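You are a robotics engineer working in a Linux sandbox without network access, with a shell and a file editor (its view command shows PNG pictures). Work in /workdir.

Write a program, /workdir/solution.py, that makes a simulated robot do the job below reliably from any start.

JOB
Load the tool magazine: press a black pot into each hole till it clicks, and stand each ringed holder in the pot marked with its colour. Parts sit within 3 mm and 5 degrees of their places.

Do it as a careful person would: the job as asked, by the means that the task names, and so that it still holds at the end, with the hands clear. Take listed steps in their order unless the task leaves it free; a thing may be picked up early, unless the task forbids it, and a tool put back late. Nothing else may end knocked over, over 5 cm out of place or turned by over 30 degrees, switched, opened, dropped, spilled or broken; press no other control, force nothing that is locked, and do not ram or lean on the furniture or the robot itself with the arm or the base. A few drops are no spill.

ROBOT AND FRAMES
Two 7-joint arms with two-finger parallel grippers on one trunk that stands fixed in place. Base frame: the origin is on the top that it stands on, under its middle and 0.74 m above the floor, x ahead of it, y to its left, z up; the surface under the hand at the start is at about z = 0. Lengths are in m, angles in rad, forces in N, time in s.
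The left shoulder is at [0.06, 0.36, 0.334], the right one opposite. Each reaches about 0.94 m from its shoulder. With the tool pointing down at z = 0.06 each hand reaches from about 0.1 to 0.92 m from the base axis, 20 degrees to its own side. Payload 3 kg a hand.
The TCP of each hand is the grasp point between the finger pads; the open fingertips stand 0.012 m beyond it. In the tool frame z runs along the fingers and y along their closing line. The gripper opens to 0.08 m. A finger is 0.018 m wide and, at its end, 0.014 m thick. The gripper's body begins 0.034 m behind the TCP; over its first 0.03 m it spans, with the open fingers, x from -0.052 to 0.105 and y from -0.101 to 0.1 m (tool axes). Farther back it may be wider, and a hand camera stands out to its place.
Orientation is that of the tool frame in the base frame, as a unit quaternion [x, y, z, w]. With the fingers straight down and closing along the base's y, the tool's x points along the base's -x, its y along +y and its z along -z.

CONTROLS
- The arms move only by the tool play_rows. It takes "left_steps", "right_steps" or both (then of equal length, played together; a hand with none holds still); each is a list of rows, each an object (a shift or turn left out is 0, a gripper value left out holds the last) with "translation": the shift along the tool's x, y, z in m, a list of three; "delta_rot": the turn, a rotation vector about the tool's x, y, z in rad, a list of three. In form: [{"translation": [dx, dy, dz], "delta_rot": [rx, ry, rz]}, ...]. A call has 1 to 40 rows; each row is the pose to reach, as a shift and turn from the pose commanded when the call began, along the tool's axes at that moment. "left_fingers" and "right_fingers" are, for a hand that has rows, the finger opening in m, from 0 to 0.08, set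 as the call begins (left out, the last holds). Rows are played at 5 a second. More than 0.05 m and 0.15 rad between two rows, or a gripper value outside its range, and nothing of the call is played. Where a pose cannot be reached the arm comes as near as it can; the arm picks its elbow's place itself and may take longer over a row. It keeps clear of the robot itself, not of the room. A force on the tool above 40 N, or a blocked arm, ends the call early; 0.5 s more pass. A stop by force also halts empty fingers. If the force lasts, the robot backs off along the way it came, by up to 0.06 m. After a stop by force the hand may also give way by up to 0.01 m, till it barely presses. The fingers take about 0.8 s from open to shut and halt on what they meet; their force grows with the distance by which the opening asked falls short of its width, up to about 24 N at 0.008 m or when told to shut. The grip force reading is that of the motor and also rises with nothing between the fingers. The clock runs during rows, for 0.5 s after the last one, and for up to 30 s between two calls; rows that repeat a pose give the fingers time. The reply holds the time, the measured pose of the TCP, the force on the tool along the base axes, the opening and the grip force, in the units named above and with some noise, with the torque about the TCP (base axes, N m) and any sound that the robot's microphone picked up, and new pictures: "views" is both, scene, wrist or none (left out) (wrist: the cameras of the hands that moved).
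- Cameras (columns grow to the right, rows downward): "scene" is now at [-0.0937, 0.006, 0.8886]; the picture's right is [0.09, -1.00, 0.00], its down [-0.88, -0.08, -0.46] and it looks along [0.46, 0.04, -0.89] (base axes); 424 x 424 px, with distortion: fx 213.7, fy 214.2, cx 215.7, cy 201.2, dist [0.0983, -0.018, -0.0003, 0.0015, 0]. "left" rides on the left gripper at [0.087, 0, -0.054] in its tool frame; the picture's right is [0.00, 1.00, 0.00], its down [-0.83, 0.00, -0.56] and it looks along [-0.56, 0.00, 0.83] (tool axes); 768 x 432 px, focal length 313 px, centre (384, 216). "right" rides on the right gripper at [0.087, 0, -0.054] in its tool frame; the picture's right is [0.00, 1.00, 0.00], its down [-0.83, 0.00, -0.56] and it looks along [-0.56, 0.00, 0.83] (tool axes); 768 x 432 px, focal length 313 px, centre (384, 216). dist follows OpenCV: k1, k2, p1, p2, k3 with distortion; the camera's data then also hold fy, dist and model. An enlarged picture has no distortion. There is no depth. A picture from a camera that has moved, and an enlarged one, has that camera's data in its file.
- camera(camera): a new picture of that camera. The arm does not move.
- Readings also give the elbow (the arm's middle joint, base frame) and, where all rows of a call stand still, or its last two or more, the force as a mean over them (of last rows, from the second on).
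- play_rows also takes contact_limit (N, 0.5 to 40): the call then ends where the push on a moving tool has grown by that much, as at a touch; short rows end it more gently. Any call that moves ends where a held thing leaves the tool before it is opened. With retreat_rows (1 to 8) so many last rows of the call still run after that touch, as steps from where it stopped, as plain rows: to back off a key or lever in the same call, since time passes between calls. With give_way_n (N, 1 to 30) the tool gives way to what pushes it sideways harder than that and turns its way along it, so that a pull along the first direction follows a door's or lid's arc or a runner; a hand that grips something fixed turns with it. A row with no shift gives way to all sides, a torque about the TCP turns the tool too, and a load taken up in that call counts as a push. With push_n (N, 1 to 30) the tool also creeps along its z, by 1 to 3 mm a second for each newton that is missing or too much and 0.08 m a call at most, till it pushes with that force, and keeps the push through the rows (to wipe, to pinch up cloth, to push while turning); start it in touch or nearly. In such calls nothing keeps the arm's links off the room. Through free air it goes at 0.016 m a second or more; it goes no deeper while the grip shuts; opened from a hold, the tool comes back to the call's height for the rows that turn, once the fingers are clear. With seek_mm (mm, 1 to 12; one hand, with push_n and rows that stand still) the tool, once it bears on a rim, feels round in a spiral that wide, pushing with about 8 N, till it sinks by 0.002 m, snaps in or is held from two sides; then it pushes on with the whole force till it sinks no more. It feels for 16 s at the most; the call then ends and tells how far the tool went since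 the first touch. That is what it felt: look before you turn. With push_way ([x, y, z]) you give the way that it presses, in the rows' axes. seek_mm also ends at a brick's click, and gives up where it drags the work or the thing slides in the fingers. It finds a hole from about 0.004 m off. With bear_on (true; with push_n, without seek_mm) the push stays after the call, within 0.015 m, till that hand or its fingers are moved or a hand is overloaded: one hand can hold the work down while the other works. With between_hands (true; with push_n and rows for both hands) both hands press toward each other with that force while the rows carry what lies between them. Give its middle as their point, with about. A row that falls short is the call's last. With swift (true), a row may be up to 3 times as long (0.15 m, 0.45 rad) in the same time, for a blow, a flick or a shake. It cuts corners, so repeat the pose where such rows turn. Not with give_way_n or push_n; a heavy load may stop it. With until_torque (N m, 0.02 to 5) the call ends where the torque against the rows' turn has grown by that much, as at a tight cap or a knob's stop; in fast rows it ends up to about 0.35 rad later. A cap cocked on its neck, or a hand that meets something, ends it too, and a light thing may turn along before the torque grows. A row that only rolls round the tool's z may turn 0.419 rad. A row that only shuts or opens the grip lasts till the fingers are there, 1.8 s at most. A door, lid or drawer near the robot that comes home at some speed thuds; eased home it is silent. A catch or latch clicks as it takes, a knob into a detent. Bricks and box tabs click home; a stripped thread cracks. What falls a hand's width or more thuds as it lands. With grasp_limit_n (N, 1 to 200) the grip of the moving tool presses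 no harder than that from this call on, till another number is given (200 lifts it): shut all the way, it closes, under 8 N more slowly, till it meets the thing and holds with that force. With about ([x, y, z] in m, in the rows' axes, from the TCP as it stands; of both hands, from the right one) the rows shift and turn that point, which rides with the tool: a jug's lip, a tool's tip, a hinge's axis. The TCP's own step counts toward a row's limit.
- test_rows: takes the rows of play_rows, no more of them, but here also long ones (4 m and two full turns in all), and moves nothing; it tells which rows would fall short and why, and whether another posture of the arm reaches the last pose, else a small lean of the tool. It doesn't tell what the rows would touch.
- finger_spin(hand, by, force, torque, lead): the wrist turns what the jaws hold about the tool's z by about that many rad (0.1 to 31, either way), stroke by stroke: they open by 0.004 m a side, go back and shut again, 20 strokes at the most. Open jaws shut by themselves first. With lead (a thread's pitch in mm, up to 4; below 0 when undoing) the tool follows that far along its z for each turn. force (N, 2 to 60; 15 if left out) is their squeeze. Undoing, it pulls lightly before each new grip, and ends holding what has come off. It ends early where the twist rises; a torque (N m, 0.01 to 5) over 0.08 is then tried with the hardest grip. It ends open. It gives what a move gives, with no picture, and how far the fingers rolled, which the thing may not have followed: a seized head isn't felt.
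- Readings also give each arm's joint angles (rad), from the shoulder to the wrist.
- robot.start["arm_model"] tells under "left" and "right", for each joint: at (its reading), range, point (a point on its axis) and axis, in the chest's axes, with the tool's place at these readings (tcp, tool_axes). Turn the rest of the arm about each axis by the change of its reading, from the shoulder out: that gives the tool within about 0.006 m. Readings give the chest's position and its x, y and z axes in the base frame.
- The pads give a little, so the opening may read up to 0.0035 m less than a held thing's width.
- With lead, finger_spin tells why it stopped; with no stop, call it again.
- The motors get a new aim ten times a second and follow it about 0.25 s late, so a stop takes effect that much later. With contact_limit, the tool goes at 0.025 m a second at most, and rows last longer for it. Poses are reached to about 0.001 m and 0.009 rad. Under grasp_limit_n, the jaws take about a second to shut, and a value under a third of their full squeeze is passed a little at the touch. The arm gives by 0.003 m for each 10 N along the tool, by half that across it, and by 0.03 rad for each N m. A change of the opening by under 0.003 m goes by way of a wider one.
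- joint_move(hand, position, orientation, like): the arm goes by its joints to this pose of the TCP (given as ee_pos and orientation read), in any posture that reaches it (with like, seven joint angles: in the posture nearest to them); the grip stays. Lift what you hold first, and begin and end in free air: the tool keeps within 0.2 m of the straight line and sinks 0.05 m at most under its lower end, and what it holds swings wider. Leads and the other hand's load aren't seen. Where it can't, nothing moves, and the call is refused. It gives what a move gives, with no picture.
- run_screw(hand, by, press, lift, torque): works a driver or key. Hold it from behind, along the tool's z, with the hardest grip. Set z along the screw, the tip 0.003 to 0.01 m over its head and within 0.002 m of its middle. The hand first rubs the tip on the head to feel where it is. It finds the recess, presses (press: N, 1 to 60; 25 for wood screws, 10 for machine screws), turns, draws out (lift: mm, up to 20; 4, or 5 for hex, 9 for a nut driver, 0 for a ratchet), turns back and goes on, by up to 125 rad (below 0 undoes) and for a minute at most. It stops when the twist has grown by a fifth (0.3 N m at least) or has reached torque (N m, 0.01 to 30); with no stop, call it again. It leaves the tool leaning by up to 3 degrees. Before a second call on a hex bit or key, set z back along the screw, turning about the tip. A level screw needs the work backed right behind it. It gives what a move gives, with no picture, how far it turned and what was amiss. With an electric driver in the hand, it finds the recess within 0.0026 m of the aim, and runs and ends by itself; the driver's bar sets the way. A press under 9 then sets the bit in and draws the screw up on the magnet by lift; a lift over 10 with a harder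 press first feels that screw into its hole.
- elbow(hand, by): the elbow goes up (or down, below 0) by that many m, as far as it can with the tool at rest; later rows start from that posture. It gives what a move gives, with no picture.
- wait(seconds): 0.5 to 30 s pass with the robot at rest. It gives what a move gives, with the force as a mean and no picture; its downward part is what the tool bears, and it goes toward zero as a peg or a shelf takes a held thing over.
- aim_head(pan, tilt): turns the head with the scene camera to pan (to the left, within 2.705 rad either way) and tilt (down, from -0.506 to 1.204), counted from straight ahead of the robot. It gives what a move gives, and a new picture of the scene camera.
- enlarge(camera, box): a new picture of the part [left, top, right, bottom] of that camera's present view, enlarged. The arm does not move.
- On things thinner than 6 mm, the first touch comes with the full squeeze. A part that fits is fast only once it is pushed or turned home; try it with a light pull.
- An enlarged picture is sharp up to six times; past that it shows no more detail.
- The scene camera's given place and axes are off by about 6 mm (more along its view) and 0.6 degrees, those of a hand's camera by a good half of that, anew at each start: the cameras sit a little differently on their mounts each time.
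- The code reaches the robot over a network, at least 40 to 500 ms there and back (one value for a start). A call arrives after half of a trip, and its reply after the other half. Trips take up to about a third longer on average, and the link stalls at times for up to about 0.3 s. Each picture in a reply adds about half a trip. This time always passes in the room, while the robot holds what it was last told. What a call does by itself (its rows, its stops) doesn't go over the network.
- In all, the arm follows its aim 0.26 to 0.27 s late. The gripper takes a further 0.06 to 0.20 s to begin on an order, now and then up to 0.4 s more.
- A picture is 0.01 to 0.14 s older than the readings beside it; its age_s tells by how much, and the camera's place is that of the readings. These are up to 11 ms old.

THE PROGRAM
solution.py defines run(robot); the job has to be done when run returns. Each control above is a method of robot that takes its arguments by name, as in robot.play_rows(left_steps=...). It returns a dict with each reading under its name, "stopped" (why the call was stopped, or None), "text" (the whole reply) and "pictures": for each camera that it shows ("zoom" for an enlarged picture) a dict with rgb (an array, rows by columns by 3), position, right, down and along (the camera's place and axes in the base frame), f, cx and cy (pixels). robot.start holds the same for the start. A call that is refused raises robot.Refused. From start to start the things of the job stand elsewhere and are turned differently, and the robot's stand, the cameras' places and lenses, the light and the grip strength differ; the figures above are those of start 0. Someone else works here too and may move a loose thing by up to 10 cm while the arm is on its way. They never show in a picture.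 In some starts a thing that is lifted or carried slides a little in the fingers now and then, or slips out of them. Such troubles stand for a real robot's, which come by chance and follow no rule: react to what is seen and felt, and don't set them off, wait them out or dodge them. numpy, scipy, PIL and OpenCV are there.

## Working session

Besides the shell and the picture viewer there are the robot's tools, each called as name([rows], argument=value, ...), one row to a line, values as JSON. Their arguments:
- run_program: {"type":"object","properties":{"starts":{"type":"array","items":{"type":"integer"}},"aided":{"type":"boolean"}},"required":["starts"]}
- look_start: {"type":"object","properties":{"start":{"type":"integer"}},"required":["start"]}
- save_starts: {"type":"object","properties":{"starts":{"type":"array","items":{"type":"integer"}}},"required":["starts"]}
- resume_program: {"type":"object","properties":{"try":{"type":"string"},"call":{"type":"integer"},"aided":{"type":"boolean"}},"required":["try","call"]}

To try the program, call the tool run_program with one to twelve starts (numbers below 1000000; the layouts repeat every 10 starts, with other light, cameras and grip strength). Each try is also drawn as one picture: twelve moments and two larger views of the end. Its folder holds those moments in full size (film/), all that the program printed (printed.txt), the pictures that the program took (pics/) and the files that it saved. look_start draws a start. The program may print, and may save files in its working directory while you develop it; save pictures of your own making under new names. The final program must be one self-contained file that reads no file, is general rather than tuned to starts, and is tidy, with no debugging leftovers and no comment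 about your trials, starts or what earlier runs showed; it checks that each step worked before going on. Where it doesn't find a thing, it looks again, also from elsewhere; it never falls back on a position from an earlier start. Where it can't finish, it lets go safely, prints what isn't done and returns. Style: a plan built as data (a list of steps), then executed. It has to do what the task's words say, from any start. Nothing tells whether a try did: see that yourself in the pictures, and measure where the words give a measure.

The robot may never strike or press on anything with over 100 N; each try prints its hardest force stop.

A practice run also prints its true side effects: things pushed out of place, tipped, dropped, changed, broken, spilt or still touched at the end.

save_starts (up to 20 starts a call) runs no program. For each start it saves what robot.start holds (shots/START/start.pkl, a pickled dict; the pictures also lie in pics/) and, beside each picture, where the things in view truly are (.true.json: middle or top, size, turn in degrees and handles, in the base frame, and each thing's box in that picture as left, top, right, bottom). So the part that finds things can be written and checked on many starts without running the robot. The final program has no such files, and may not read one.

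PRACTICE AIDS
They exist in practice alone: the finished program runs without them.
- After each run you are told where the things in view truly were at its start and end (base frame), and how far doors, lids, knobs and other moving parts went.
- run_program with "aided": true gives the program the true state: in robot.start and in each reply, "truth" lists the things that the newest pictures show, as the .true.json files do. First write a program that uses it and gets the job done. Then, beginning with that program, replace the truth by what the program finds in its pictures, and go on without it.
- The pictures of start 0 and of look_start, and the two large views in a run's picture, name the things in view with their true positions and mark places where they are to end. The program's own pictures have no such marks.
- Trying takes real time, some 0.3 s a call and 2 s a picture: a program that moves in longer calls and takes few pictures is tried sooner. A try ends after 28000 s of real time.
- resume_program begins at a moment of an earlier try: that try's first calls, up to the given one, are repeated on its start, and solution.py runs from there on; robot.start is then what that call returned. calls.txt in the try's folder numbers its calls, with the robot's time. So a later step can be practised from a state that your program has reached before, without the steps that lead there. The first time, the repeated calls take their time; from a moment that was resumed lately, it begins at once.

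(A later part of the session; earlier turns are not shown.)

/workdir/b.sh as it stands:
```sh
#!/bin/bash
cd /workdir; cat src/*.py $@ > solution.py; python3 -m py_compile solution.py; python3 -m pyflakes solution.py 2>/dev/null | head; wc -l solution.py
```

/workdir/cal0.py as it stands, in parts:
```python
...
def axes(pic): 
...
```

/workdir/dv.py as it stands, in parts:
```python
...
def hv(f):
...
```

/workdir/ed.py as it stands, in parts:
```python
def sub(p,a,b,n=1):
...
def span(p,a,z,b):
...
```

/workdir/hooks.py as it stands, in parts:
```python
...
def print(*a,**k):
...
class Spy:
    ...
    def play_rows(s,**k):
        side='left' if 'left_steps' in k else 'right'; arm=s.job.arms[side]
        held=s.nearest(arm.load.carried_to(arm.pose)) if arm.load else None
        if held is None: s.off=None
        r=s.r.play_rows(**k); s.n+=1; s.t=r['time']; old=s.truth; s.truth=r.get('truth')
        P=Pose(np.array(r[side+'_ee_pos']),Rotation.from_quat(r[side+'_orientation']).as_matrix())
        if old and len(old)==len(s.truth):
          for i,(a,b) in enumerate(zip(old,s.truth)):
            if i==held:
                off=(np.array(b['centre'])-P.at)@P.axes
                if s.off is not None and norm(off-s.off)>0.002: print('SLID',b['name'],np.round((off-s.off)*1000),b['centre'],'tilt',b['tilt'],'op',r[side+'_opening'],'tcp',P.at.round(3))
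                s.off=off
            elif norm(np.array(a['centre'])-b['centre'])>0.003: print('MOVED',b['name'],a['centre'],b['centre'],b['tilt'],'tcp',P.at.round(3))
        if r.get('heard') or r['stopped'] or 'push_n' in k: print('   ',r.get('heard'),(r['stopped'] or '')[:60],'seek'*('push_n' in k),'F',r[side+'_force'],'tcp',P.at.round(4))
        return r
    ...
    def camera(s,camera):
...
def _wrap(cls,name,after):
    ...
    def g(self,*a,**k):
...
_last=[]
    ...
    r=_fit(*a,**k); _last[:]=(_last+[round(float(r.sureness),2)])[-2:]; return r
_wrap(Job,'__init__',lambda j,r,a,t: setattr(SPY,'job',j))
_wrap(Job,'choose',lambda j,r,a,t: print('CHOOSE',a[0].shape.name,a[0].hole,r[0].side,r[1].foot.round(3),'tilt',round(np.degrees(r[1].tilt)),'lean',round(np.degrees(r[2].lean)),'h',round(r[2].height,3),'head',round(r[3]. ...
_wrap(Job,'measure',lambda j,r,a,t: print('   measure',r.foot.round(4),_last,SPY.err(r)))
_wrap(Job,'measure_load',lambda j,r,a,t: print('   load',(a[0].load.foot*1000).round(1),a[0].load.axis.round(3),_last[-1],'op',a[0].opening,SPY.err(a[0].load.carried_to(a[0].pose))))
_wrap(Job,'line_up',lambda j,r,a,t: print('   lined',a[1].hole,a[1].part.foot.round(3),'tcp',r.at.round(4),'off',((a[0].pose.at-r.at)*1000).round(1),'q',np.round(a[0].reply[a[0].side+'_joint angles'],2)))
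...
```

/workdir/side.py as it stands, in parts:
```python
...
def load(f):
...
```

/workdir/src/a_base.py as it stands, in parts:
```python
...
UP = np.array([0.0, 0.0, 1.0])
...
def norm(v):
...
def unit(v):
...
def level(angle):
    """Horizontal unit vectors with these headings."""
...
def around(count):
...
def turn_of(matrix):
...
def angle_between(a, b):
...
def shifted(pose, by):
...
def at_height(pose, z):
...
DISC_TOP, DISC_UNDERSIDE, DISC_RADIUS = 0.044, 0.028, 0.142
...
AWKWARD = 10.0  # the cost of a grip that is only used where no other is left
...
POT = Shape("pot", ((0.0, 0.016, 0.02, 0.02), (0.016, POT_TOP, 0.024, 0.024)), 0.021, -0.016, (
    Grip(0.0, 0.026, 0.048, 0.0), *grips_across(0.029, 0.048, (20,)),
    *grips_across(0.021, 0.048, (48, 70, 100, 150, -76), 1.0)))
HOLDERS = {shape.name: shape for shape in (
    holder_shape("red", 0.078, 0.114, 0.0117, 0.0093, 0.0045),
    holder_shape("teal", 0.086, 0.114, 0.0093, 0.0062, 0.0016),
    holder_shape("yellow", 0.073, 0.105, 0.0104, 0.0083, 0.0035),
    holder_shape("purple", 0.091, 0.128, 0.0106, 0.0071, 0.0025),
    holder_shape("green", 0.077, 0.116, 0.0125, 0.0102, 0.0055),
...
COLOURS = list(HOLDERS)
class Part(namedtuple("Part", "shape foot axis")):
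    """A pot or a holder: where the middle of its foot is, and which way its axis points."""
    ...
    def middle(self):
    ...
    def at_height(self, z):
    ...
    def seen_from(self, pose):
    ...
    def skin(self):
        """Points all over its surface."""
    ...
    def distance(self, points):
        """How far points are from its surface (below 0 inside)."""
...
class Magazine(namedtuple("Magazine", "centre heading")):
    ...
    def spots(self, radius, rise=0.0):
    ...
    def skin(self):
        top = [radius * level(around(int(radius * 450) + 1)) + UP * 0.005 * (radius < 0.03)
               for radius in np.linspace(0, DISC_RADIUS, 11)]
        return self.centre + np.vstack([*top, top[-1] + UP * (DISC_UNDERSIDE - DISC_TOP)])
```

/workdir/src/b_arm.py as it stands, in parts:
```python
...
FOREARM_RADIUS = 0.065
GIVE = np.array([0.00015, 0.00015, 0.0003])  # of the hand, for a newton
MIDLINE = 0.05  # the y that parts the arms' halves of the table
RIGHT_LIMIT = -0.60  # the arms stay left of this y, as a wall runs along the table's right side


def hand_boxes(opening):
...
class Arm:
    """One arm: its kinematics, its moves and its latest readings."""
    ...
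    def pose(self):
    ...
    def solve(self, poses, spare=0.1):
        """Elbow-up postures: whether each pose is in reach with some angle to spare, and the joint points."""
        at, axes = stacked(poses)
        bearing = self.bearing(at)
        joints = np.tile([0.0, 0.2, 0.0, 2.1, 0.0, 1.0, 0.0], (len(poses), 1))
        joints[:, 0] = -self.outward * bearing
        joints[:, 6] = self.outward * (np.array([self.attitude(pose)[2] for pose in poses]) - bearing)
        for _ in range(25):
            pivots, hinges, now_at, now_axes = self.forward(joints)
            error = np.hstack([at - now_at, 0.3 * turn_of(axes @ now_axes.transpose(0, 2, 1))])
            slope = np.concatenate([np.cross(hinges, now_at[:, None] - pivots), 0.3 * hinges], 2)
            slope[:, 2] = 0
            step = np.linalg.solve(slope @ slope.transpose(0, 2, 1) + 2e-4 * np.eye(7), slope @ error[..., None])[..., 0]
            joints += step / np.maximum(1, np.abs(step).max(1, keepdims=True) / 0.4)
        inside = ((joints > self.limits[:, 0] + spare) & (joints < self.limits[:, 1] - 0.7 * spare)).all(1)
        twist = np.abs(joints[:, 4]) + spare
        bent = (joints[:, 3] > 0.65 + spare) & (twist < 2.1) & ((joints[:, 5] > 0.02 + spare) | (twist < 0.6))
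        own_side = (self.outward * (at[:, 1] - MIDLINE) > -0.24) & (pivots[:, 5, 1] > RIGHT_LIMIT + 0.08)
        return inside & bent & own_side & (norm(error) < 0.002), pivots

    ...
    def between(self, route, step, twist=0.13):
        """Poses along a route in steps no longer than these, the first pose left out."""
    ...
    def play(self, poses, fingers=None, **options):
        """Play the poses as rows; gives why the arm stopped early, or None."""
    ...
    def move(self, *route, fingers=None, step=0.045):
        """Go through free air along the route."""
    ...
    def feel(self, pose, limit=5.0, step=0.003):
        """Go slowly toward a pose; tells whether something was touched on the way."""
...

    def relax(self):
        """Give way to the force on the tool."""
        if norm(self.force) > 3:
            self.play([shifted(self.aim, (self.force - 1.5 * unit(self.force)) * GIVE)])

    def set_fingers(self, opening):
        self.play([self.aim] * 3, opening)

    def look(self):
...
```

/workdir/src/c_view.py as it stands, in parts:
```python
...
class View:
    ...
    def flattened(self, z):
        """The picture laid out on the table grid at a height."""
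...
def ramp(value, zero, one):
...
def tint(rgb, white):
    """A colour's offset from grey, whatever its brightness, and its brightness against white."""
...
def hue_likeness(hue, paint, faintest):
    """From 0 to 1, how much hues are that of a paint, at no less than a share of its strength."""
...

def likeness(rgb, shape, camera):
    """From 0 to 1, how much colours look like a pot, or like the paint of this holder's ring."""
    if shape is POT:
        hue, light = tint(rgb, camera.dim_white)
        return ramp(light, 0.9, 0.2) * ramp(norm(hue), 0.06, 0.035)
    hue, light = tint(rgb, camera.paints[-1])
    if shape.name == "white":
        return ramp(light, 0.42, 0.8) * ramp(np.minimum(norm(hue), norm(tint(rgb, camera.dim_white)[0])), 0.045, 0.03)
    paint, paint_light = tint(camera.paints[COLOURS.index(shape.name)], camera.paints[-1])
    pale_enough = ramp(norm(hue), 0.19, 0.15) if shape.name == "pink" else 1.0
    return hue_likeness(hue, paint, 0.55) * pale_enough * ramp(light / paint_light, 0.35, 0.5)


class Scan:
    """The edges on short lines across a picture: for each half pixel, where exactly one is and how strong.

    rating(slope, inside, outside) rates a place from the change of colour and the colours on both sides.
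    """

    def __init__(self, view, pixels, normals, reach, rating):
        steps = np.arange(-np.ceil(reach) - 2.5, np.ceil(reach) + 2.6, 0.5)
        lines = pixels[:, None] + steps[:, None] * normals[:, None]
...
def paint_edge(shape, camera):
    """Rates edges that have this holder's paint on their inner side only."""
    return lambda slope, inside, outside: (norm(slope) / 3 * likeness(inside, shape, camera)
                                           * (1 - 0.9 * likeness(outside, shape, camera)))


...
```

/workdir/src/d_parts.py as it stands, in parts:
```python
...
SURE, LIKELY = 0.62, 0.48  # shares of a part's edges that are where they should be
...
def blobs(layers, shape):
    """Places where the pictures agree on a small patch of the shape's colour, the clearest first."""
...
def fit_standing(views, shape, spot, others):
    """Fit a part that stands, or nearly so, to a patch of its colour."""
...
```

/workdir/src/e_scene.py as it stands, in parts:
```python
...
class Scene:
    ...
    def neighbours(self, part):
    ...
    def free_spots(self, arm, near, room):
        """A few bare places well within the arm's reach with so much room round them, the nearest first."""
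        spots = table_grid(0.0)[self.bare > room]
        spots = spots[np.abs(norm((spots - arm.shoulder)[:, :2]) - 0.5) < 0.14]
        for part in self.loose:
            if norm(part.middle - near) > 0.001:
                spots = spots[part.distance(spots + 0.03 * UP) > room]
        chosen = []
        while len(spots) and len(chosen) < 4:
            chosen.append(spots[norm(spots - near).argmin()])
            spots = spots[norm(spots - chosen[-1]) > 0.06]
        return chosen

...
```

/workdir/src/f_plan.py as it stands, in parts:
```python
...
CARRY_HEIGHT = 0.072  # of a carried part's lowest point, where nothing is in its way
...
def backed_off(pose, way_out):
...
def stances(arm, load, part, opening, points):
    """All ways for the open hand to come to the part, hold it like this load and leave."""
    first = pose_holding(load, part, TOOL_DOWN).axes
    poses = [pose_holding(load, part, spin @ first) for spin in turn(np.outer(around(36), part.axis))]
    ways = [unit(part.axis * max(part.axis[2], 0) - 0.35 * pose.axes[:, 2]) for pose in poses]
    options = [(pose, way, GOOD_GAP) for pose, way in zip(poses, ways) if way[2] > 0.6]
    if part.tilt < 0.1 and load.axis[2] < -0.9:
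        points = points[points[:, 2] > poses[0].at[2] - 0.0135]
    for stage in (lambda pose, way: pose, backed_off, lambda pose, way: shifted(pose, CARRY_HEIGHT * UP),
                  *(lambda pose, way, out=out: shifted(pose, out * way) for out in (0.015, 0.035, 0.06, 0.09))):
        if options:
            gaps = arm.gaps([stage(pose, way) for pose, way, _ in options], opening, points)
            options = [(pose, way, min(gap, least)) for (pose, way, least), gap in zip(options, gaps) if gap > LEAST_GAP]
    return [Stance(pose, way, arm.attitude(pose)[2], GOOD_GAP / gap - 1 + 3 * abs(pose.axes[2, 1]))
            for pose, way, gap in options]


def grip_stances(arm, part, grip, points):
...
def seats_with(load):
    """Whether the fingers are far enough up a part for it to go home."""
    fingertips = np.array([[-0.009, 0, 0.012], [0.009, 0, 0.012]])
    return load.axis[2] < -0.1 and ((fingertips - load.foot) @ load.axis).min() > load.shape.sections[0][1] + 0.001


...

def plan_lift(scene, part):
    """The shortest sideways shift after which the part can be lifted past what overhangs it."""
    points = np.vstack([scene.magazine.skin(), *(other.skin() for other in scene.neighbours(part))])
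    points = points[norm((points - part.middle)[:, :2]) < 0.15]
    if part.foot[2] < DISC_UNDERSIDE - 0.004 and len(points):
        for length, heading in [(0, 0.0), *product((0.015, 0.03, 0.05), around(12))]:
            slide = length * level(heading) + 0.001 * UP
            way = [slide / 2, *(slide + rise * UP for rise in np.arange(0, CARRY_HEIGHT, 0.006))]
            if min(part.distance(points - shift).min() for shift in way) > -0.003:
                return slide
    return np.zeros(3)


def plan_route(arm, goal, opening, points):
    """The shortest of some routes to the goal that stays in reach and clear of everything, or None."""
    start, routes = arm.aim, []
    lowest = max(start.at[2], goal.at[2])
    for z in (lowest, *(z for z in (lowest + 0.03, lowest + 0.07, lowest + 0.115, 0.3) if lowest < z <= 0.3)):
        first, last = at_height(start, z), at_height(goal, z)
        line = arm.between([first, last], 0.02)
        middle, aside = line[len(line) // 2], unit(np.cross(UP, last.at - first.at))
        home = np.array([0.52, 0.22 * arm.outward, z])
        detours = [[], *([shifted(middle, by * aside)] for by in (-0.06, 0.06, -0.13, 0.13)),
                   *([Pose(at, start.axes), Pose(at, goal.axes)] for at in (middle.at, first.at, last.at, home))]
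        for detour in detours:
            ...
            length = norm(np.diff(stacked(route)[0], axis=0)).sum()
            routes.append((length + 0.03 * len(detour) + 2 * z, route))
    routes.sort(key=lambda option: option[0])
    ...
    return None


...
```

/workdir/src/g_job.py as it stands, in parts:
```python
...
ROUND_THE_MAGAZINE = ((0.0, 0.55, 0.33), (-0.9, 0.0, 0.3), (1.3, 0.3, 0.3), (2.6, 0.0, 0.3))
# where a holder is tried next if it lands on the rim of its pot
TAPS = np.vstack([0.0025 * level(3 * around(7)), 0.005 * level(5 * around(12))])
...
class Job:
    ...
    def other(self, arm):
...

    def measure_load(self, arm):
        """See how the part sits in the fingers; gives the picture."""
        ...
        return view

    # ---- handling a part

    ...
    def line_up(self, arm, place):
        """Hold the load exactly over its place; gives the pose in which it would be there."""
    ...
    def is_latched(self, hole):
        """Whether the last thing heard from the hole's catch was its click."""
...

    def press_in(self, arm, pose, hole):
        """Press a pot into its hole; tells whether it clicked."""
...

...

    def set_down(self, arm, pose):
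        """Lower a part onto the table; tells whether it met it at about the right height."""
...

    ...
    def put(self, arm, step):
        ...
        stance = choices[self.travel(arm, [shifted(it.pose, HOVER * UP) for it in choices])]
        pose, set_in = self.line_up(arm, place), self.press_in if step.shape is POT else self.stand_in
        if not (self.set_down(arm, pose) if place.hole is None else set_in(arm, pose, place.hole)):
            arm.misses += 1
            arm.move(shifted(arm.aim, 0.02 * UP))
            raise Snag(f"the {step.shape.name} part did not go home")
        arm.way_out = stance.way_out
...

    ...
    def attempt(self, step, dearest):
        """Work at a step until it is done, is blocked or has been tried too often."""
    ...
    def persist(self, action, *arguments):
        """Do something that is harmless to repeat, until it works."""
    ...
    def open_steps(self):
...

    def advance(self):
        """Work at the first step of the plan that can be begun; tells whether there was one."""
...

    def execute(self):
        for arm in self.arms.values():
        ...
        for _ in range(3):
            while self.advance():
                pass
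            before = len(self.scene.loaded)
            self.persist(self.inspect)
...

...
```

```bash
cd /workdir; cat > x1.py <<'E'

def run(robot):
    np.set_printoptions(suppress=True,linewidth=200)
    import pickle
    if 'arm_model' not in robot.start: robot.start['arm_model']=pickle.load(open('/workdir/shots/8/start.pkl','rb'))['arm_model']
    arm=Arm(robot,'left')
    def show(): print(arm.pose.at.round(2),np.round(arm.reply['left_joint angles'],1),np.round(arm.reply['left_elbow'],2))
    show()
    part=Part(HOLDERS['blue'],np.array([.347,.3,.001]),UP); g=[g for g in part.shape.grips if abs(g.lean-.838)<.01][0]
    st=min(grip_stances(arm,part,g,np.zeros((0,3))),key=lambda s:abs(s.heading-1.57)); goal=backed_off(st.pose,st.way_out)
    P=arm.between([arm.aim,at_height(goal,.31)],.045)
    rows=[{"translation": ((p.at - arm.aim.at) @ arm.aim.axes).tolist(),"delta_rot": turn_of(arm.aim.axes.T @ p.axes).tolist()} for p in P]
    r=robot.test_rows(left_steps=rows); print(r['text'][:600],list(r)[:12])
    for i in range(0,len(P),3):
        s=arm.play(P[i:i+3]); show()
        if s: print(s); break
E
./b.sh x1.py
```

```text
1669 solution.py
```

resume_program(try="012_start28", call=522)

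```text
start 28: the program ran to its end; ended at 802 s after 8 calls; force stops 0; side effects: none; picture: runs/013_start28/film.png
truly, at the start (base frame, m): tool magazine middle [0.505, 0.09, 0.025], turned 90.0 degrees; red-ringed holder middle [0.545, 0.438, 0.063], turned 90.0 degrees; teal-ringed holder middle [0.465, 0.521, 0.057], turned 24.0 degrees; yellow-ringed holder middle [0.626, 0.558, 0.053], turned 9.0 degrees; purple-ringed holder middle [0.37, 0.372, 0.064], turned 63.0 degrees; green-ringed holder middle [0.69, 0.074, 0.058], turned -55.0 degrees; orange-ringed holder middle [0.556, 0.515, 0.056], turned -158.0 degrees; blue-ringed holder middle [0.347, 0.299, 0.058], turned 41.0 degrees; pink-ringed holder middle [0.477, 0.302, 0.057], turned 90.0 degrees; white-ringed holder middle [0.685, 0.283, 0.05], turned -99.0 degrees; magazine pot middle [0.583, -0.34, 0.013], turned -4.0 degrees; magazine pot middle [0.388, -0.103, 0.013], turned -170.0 degrees; magazine pot middle [0.663, -0.33, 0.013], turned -32.0 degrees; magazine pot middle [0.675, -0.13, 0.013], turned -52.0 degrees; magazine pot middle [0.545, -0.19, 0.018], turned 90.0 degrees; magazine pot middle [0.363, -0.237, 0.013], turned 69.0 degrees
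truly, at the end (base frame, m): tool magazine middle [0.505, 0.09, 0.025], turned 90.0 degrees; red-ringed holder middle [0.61, 0.09, 0.091], turned 93.0 degrees; teal-ringed holder middle [0.585, 0.157, 0.091], turned 23.0 degrees; yellow-ringed holder middle [0.523, 0.193, 0.087], turned 10.0 degrees; purple-ringed holder middle [0.453, 0.181, 0.098], turned 65.0 degrees; green-ringed holder middle [0.406, 0.126, 0.092], turned -55.0 degrees; orange-ringed holder middle [0.406, 0.054, 0.09], turned 152.0 degrees; blue-ringed holder middle [0.347, 0.299, 0.058], turned 41.0 degrees; pink-ringed holder middle [0.477, 0.302, 0.057], turned 90.0 degrees; white-ringed holder middle [0.685, 0.283, 0.05], turned -99.0 degrees; magazine pot middle [0.406, 0.054, 0.041], turned -8.0 degrees; magazine pot middle [0.585, 0.158, 0.041], turned -170.0 degrees; magazine pot middle [0.523, -0.013, 0.041], turned -24.0 degrees; magazine pot middle [0.61, 0.09, 0.041], turned -53.0 degrees; magazine pot middle [0.523, 0.193, 0.041], turned 92.0 degrees; magazine pot middle [0.406, 0.126, 0.041], turned 78.0 degrees
[0.46 0.27 0.31] [ 0.8 -0.  -0.6  2.1  0.1  1.6  0.2] [0.13 0.35 0.65]
every row is in reach ['stopped', 'text', 'every row is in reach', 'pictures']
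[0.44 0.28 0.31] [ 0.8 -0.2 -0.7  2.3  0.1  1.5  0.4] [0.1  0.39 0.66]
[0.43 0.29 0.31] [ 0.8 -0.3 -0.7  2.4  0.1  1.4  0.6] [0.06 0.42 0.65]
[0.41 0.3  0.31] [ 0.7 -0.5 -0.6  2.5  0.1  1.3  0.8] [0.03 0.45 0.65]
[0.39 0.31 0.31] [ 0.6 -0.6 -0.6  2.6  0.2  1.2  0.9] [-0.01  0.47  0.64]
[0.38 0.32 0.31] [ 0.5 -0.7 -0.6  2.7  0.2  1.2  1. ] [-0.05  0.47  0.62]
[0.36 0.32 0.31] [ 0.4 -0.8 -0.7  2.8  0.3  1.2  1.1] [-0.08  0.47  0.61]
[0.35 0.33 0.31] [ 0.3 -0.8 -0.7  2.9  0.4  1.2  1.2] [-0.11  0.47  0.59]
stopped in row 3 (left hand): the arm was blocked (forearm on something outside); the commanded pose is now the measured one
```

```bash
cd /workdir; python3 - <<'E'
from ed import *
sub('b_arm.py',"""RIGHT_LIMIT = -0.60  # the arms stay left of this y, as a wall runs along the table's right side
""","""RIGHT_LIMIT = -0.60  # the arms stay left of this y, as a wall runs along the table's right side
BACK_LIMIT = -0.02  # the elbows stay ahead of this x, as a fence stands behind the robot
""")
sub('b_arm.py','''        own_side = (self.outward * (at[:, 1] - MIDLINE) > -0.24) & (pivots[:, 5, 1] > RIGHT_LIMIT + 0.08)
        return inside & bent & own_side & (norm(error) < 0.002), pivots''','''        own_side = self.outward * (at[:, 1] - MIDLINE) > -0.24
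        in_room = np.minimum(pivots[:, 5, 1] - 0.07 - RIGHT_LIMIT, pivots[:, 3, 0] - BACK_LIMIT) > 0.1 * spare
        return inside & bent & own_side & in_room & (norm(error) < 0.002), pivots''')
span('f_plan.py','    start, routes = arm.aim, []','        first, last = at_height','''    start, routes = arm.aim, []
    low, high = sorted((start.at[2], goal.at[2]))
    for z in (high, low, *(z for z in (high + 0.03, high + 0.07, high + 0.115, 0.3) if high < z <= 0.3)):
''')
sub('f_plan.py','0.03 * len(detour) + 2 * z,','0.03 * len(detour) + 2 * abs(z - high),')
sub('f_plan.py','points[:, 2] > poses[0].at[2] - 0.0135]','points[:, 2] > max(poses[0].at[2] - 0.0135, part.foot[2] + 0.018)]')
sub('f_plan.py','> load.shape.sections[0][1] + 0.001','> load.shape.sections[0][1] - 0.001')
span('f_plan.py','def plan_lift(','def plan_route','''def plan_lift(scene, part):
    """The shortest sideways shift after which the part can be lifted past what overhangs it."""
    points = np.vstack([scene.magazine.skin(400), *(other.skin() for other in scene.neighbours(part))])
    points = points[norm((points - part.middle)[:, :2]) < 0.15]
    if part.foot[2] < DISC_UNDERSIDE - 0.004:
        wanted = np.minimum(part.distance(points) - 0.002, 0.003)
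        for length, heading in [(0, 0.0), *product((0.006, 0.015, 0.03, 0.05), around(12))]:
            slide = length * level(heading) + 0.001 * UP
            way = [slide / 2, *(slide + rise * UP for rise in np.arange(0, CARRY_HEIGHT, 0.006))]
            if all((part.distance(points - shift) > wanted).all() for shift in way):
                return slide
    return np.zeros(3)


'''.replace('skin(400)','skin()'))
sub('a_base.py','''        return self.centre + np.vstack([*top, top[-1] + UP * (DISC_UNDERSIDE - DISC_TOP)])''','''        rim = DISC_RADIUS * level(around(128))
        return self.centre + np.vstack([*top[:-1], rim, rim + UP * (DISC_UNDERSIDE - DISC_TOP)])''')
sub('e_scene.py','''        for part in self.loose:
            if norm(part.middle - near)''','''        spots = spots[norm((spots - self.magazine.centre)[:, :2]) > DISC_RADIUS + room]
        for part in self.loose:
            if norm(part.middle - near)''')
# glare
span('c_view.py','def likeness(','class Scan','''def likeness(rgb, shape, camera, glare=False):
    """From 0 to 1, how much colours look like a pot, or like the paint of this holder's ring.

    With glare, the paint may be washed out where the picture is overexposed.
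    """
    if shape is POT:
        hue, light = tint(rgb, camera.dim_white)
        return ramp(light, 0.9, 0.2) * ramp(norm(hue), 0.06, 0.035)
    hue, light = tint(rgb, camera.paints[-1])
    if shape.name == "white":
        colourfulness = np.minimum(norm(hue), norm(tint(rgb, camera.dim_white)[0]))
        return ramp(light, 0.42, 0.8) * ramp(colourfulness, 0.045, 0.03)
    paint, paint_light = tint(camera.paints[COLOURS.index(shape.name)], camera.paints[-1])
    pale_enough = ramp(norm(hue), 0.19, 0.15) if shape.name == "pink" else 1.0
    faintest = 0.55 - 0.43 * glare * ramp(rgb.max(-1), 200, 250)
    return hue_likeness(hue, paint, faintest) * pale_enough * ramp(light / paint_light, 0.35, 0.5)


''')
sub('c_view.py','likeness(inside, shape, camera)\n','likeness(inside, shape, camera, glare=True)\n')
span('g_job.py','# where a holder is tried','TRIES =','')
span('g_job.py','    def measure_load(','    # ---- handling a part','''    def measure_load(self, arm, in_doubt=False):
        """See how the part sits in the fingers; gives the picture."""
        view = arm.look()
        sighting = fit_load(view, arm.gripped, arm.pose, 0.003)
        if sighting.sureness < LIKELY or in_doubt:
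            swivelled = fit_load(view, arm.gripped, arm.pose, 0.1)
            plain = angle_between(swivelled.part.axis, sighting.part.axis) > 0.1
            if swivelled.sureness > sighting.sureness + (0.03 if in_doubt else 0.15 if plain else 1.0):
                sighting, arm.gripped = swivelled, swivelled.part.seen_from(arm.pose)
        if sighting.sureness > 0.33:
            arm.load = sighting.part.seen_from(arm.pose)
        return view

''')
sub('g_job.py','''            arm.move(shifted(arm.aim, 0.02 * UP))
''','''            arm.move(shifted(arm.aim, 0.025 * UP))
            self.measure_load(arm, in_doubt=True)
''')
span('g_job.py','    def press_in(','    def set_down(','''    def set_in(self, arm, pose, hole):
        """Lower the load into the hole by feel; tells whether it went home with the pot's catch shut."""
        def short():
            return arm.pose.at[2] - pose.at[2]

        is_pot = arm.load.shape is POT
        if is_pot and self.is_latched(hole):
            del self.catches[hole]
        arm.feel(shifted(pose, -0.008 * UP), 5.0 if is_pot else 3.5)
        if short() > (0.006 if is_pot else 0.011) and not (is_pot and self.is_latched(hole)):
            arm.seek()
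        elif short() > 0.003 and not is_pot:
            arm.relax()
            arm.feel(at_height(arm.aim, pose.at[2]), 7.0, 0.002)
        if short() > (0.01 if is_pot else 0.014):
            return False
        for force in (9.0, 11.0, 13.0):
            if not self.is_latched(hole):
                arm.relax()
                arm.feel(shifted(arm.aim, -0.008 * UP), force, 0.001)
        return self.is_latched(hole)

''')
span('g_job.py','        pose, set_in = self.line_up','            arm.misses += 1','''        pose = self.line_up(arm, place)
        if not (self.set_down(arm, pose) if place.hole is None else self.set_in(arm, pose, place.hole)):
''')
span('b_arm.py','    def relax(','    def set_fingers','''    def seek(self):
        """Feel round for the hole under the load and push it in."""
        self.play([self.aim] * 2, push_n=10, seek_mm=4, push_way=(-UP @ self.aim.axes).tolist())
        self.aim = self.pose

    def relax(self):
        """Give way to what pushes the tool sideways or up."""
        push = np.r_[self.force[:2], max(self.force[2] - 2, 0)]
        if norm(push) > 1.5:
            self.play([shifted(self.aim, unit(push) * min(0.0003 * norm(push), 0.0015))])

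''')
sub('b_arm.py',"GIVE = np.array([0.00015, 0.00015, 0.0003])  # of the hand, for a newton\n","")
span('g_job.py','    def advance(','    def execute','''    def advance(self, steps):
        """Work at the first of these steps that can be begun; tells whether there was one."""
        for dearest in (AWKWARD, np.inf):
            before = self.open_steps()
            waiting = [step for step in steps if step in before]
            for step in waiting:
                self.attempt(step, dearest)
                if self.open_steps() != before:
                    return True
            if waiting and dearest == AWKWARD:
                self.persist(self.survey, self.arms[waiting[0].side])
        return False

''')
sub('g_job.py','''            while self.advance():
                pass
''','''            for steps in ([step for step in self.plan if step.shape is POT], self.plan):
                while self.advance(steps):
                    pass
''')
sub('/workdir/hooks.py','''_wrap(Job,'__init__\'''','''_fl=fit_load
_ll=[]
def fit_load(*a,**k):
    r=_fl(*a,**k); _ll.append(round(float(r.sureness),2)); return r
_q=open('q.txt','w')
_wrap(Job,'__init__\'''')
sub('/workdir/hooks.py',"a[0].load.axis.round(3),_last[-1],","a[0].load.axis.round(3),[_ll.pop(0) for _ in range(len(_ll))],")
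sub('/workdir/hooks.py',"        if old and len(old)","        builtins.print(s.n,side,*P.at.round(3),*r[side+'_elbow'],*r[side+'_joint angles'],file=_q,flush=True)\n        if old and len(old)")
E
cat > t6.py <<'E'
from dv import *
R='runs/012_start25/'
vs=[hv(f) for f in sorted(glob.glob(R+'00[0-3]*.png')) if int(f[-8:-4])<=34]; vs=vs[:4]+vs[8:12]
layers = {z: [view.flattened(z) for view in vs] for z in (0.025, 0.035, 0.046, 0.058, 0.07, 0.082)}
for sp in blobs(layers,POT)[:14]:
    s=fit_standing(vs,POT,sp,[]); print(sp.round(3),s.part.middle.round(3),round(s.sureness,2),round(np.degrees(s.part.tilt)))
E
python3 t6.py
```

```text
[ 0.676 -0.132  0.025] [ 0.683 -0.13   0.019] 0.69 3
[ 0.516 -0.356  0.025] [ 0.517 -0.356  0.018] 0.83 1
[ 0.612 -0.26   0.025] [ 0.617 -0.261  0.023] 0.89 2
[ 0.628 -0.352  0.025] [ 0.631 -0.355  0.019] 0.8 2
[ 0.692 -0.208  0.025] [ 0.698 -0.209  0.019] 0.7 2
[0.688 0.008 0.025] [0.691 0.012 0.02 ] 0.73 2
[ 0.364 -0.152  0.025] [ 0.364 -0.152  0.019] 0.6 5
[ 0.352 -0.252  0.025] [ 0.353 -0.252  0.018] 0.83 1
[ 0.704 -0.284  0.025] [ 0.707 -0.287  0.019] 0.89 0
[ 0.684 -0.252  0.082] [ 0.681 -0.255  0.086] 0.28 1
[ 0.668 -0.188  0.082] [ 0.666 -0.186  0.09 ] 0.21 1
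[0.464 0.204 0.025] [0.463 0.202 0.029] 0.1 2
[0.388 0.132 0.058] [0.388 0.127 0.048] 0.26 2
[0.812 0.796 0.07 ] [0.812 0.796 0.067] 0.0 0
```

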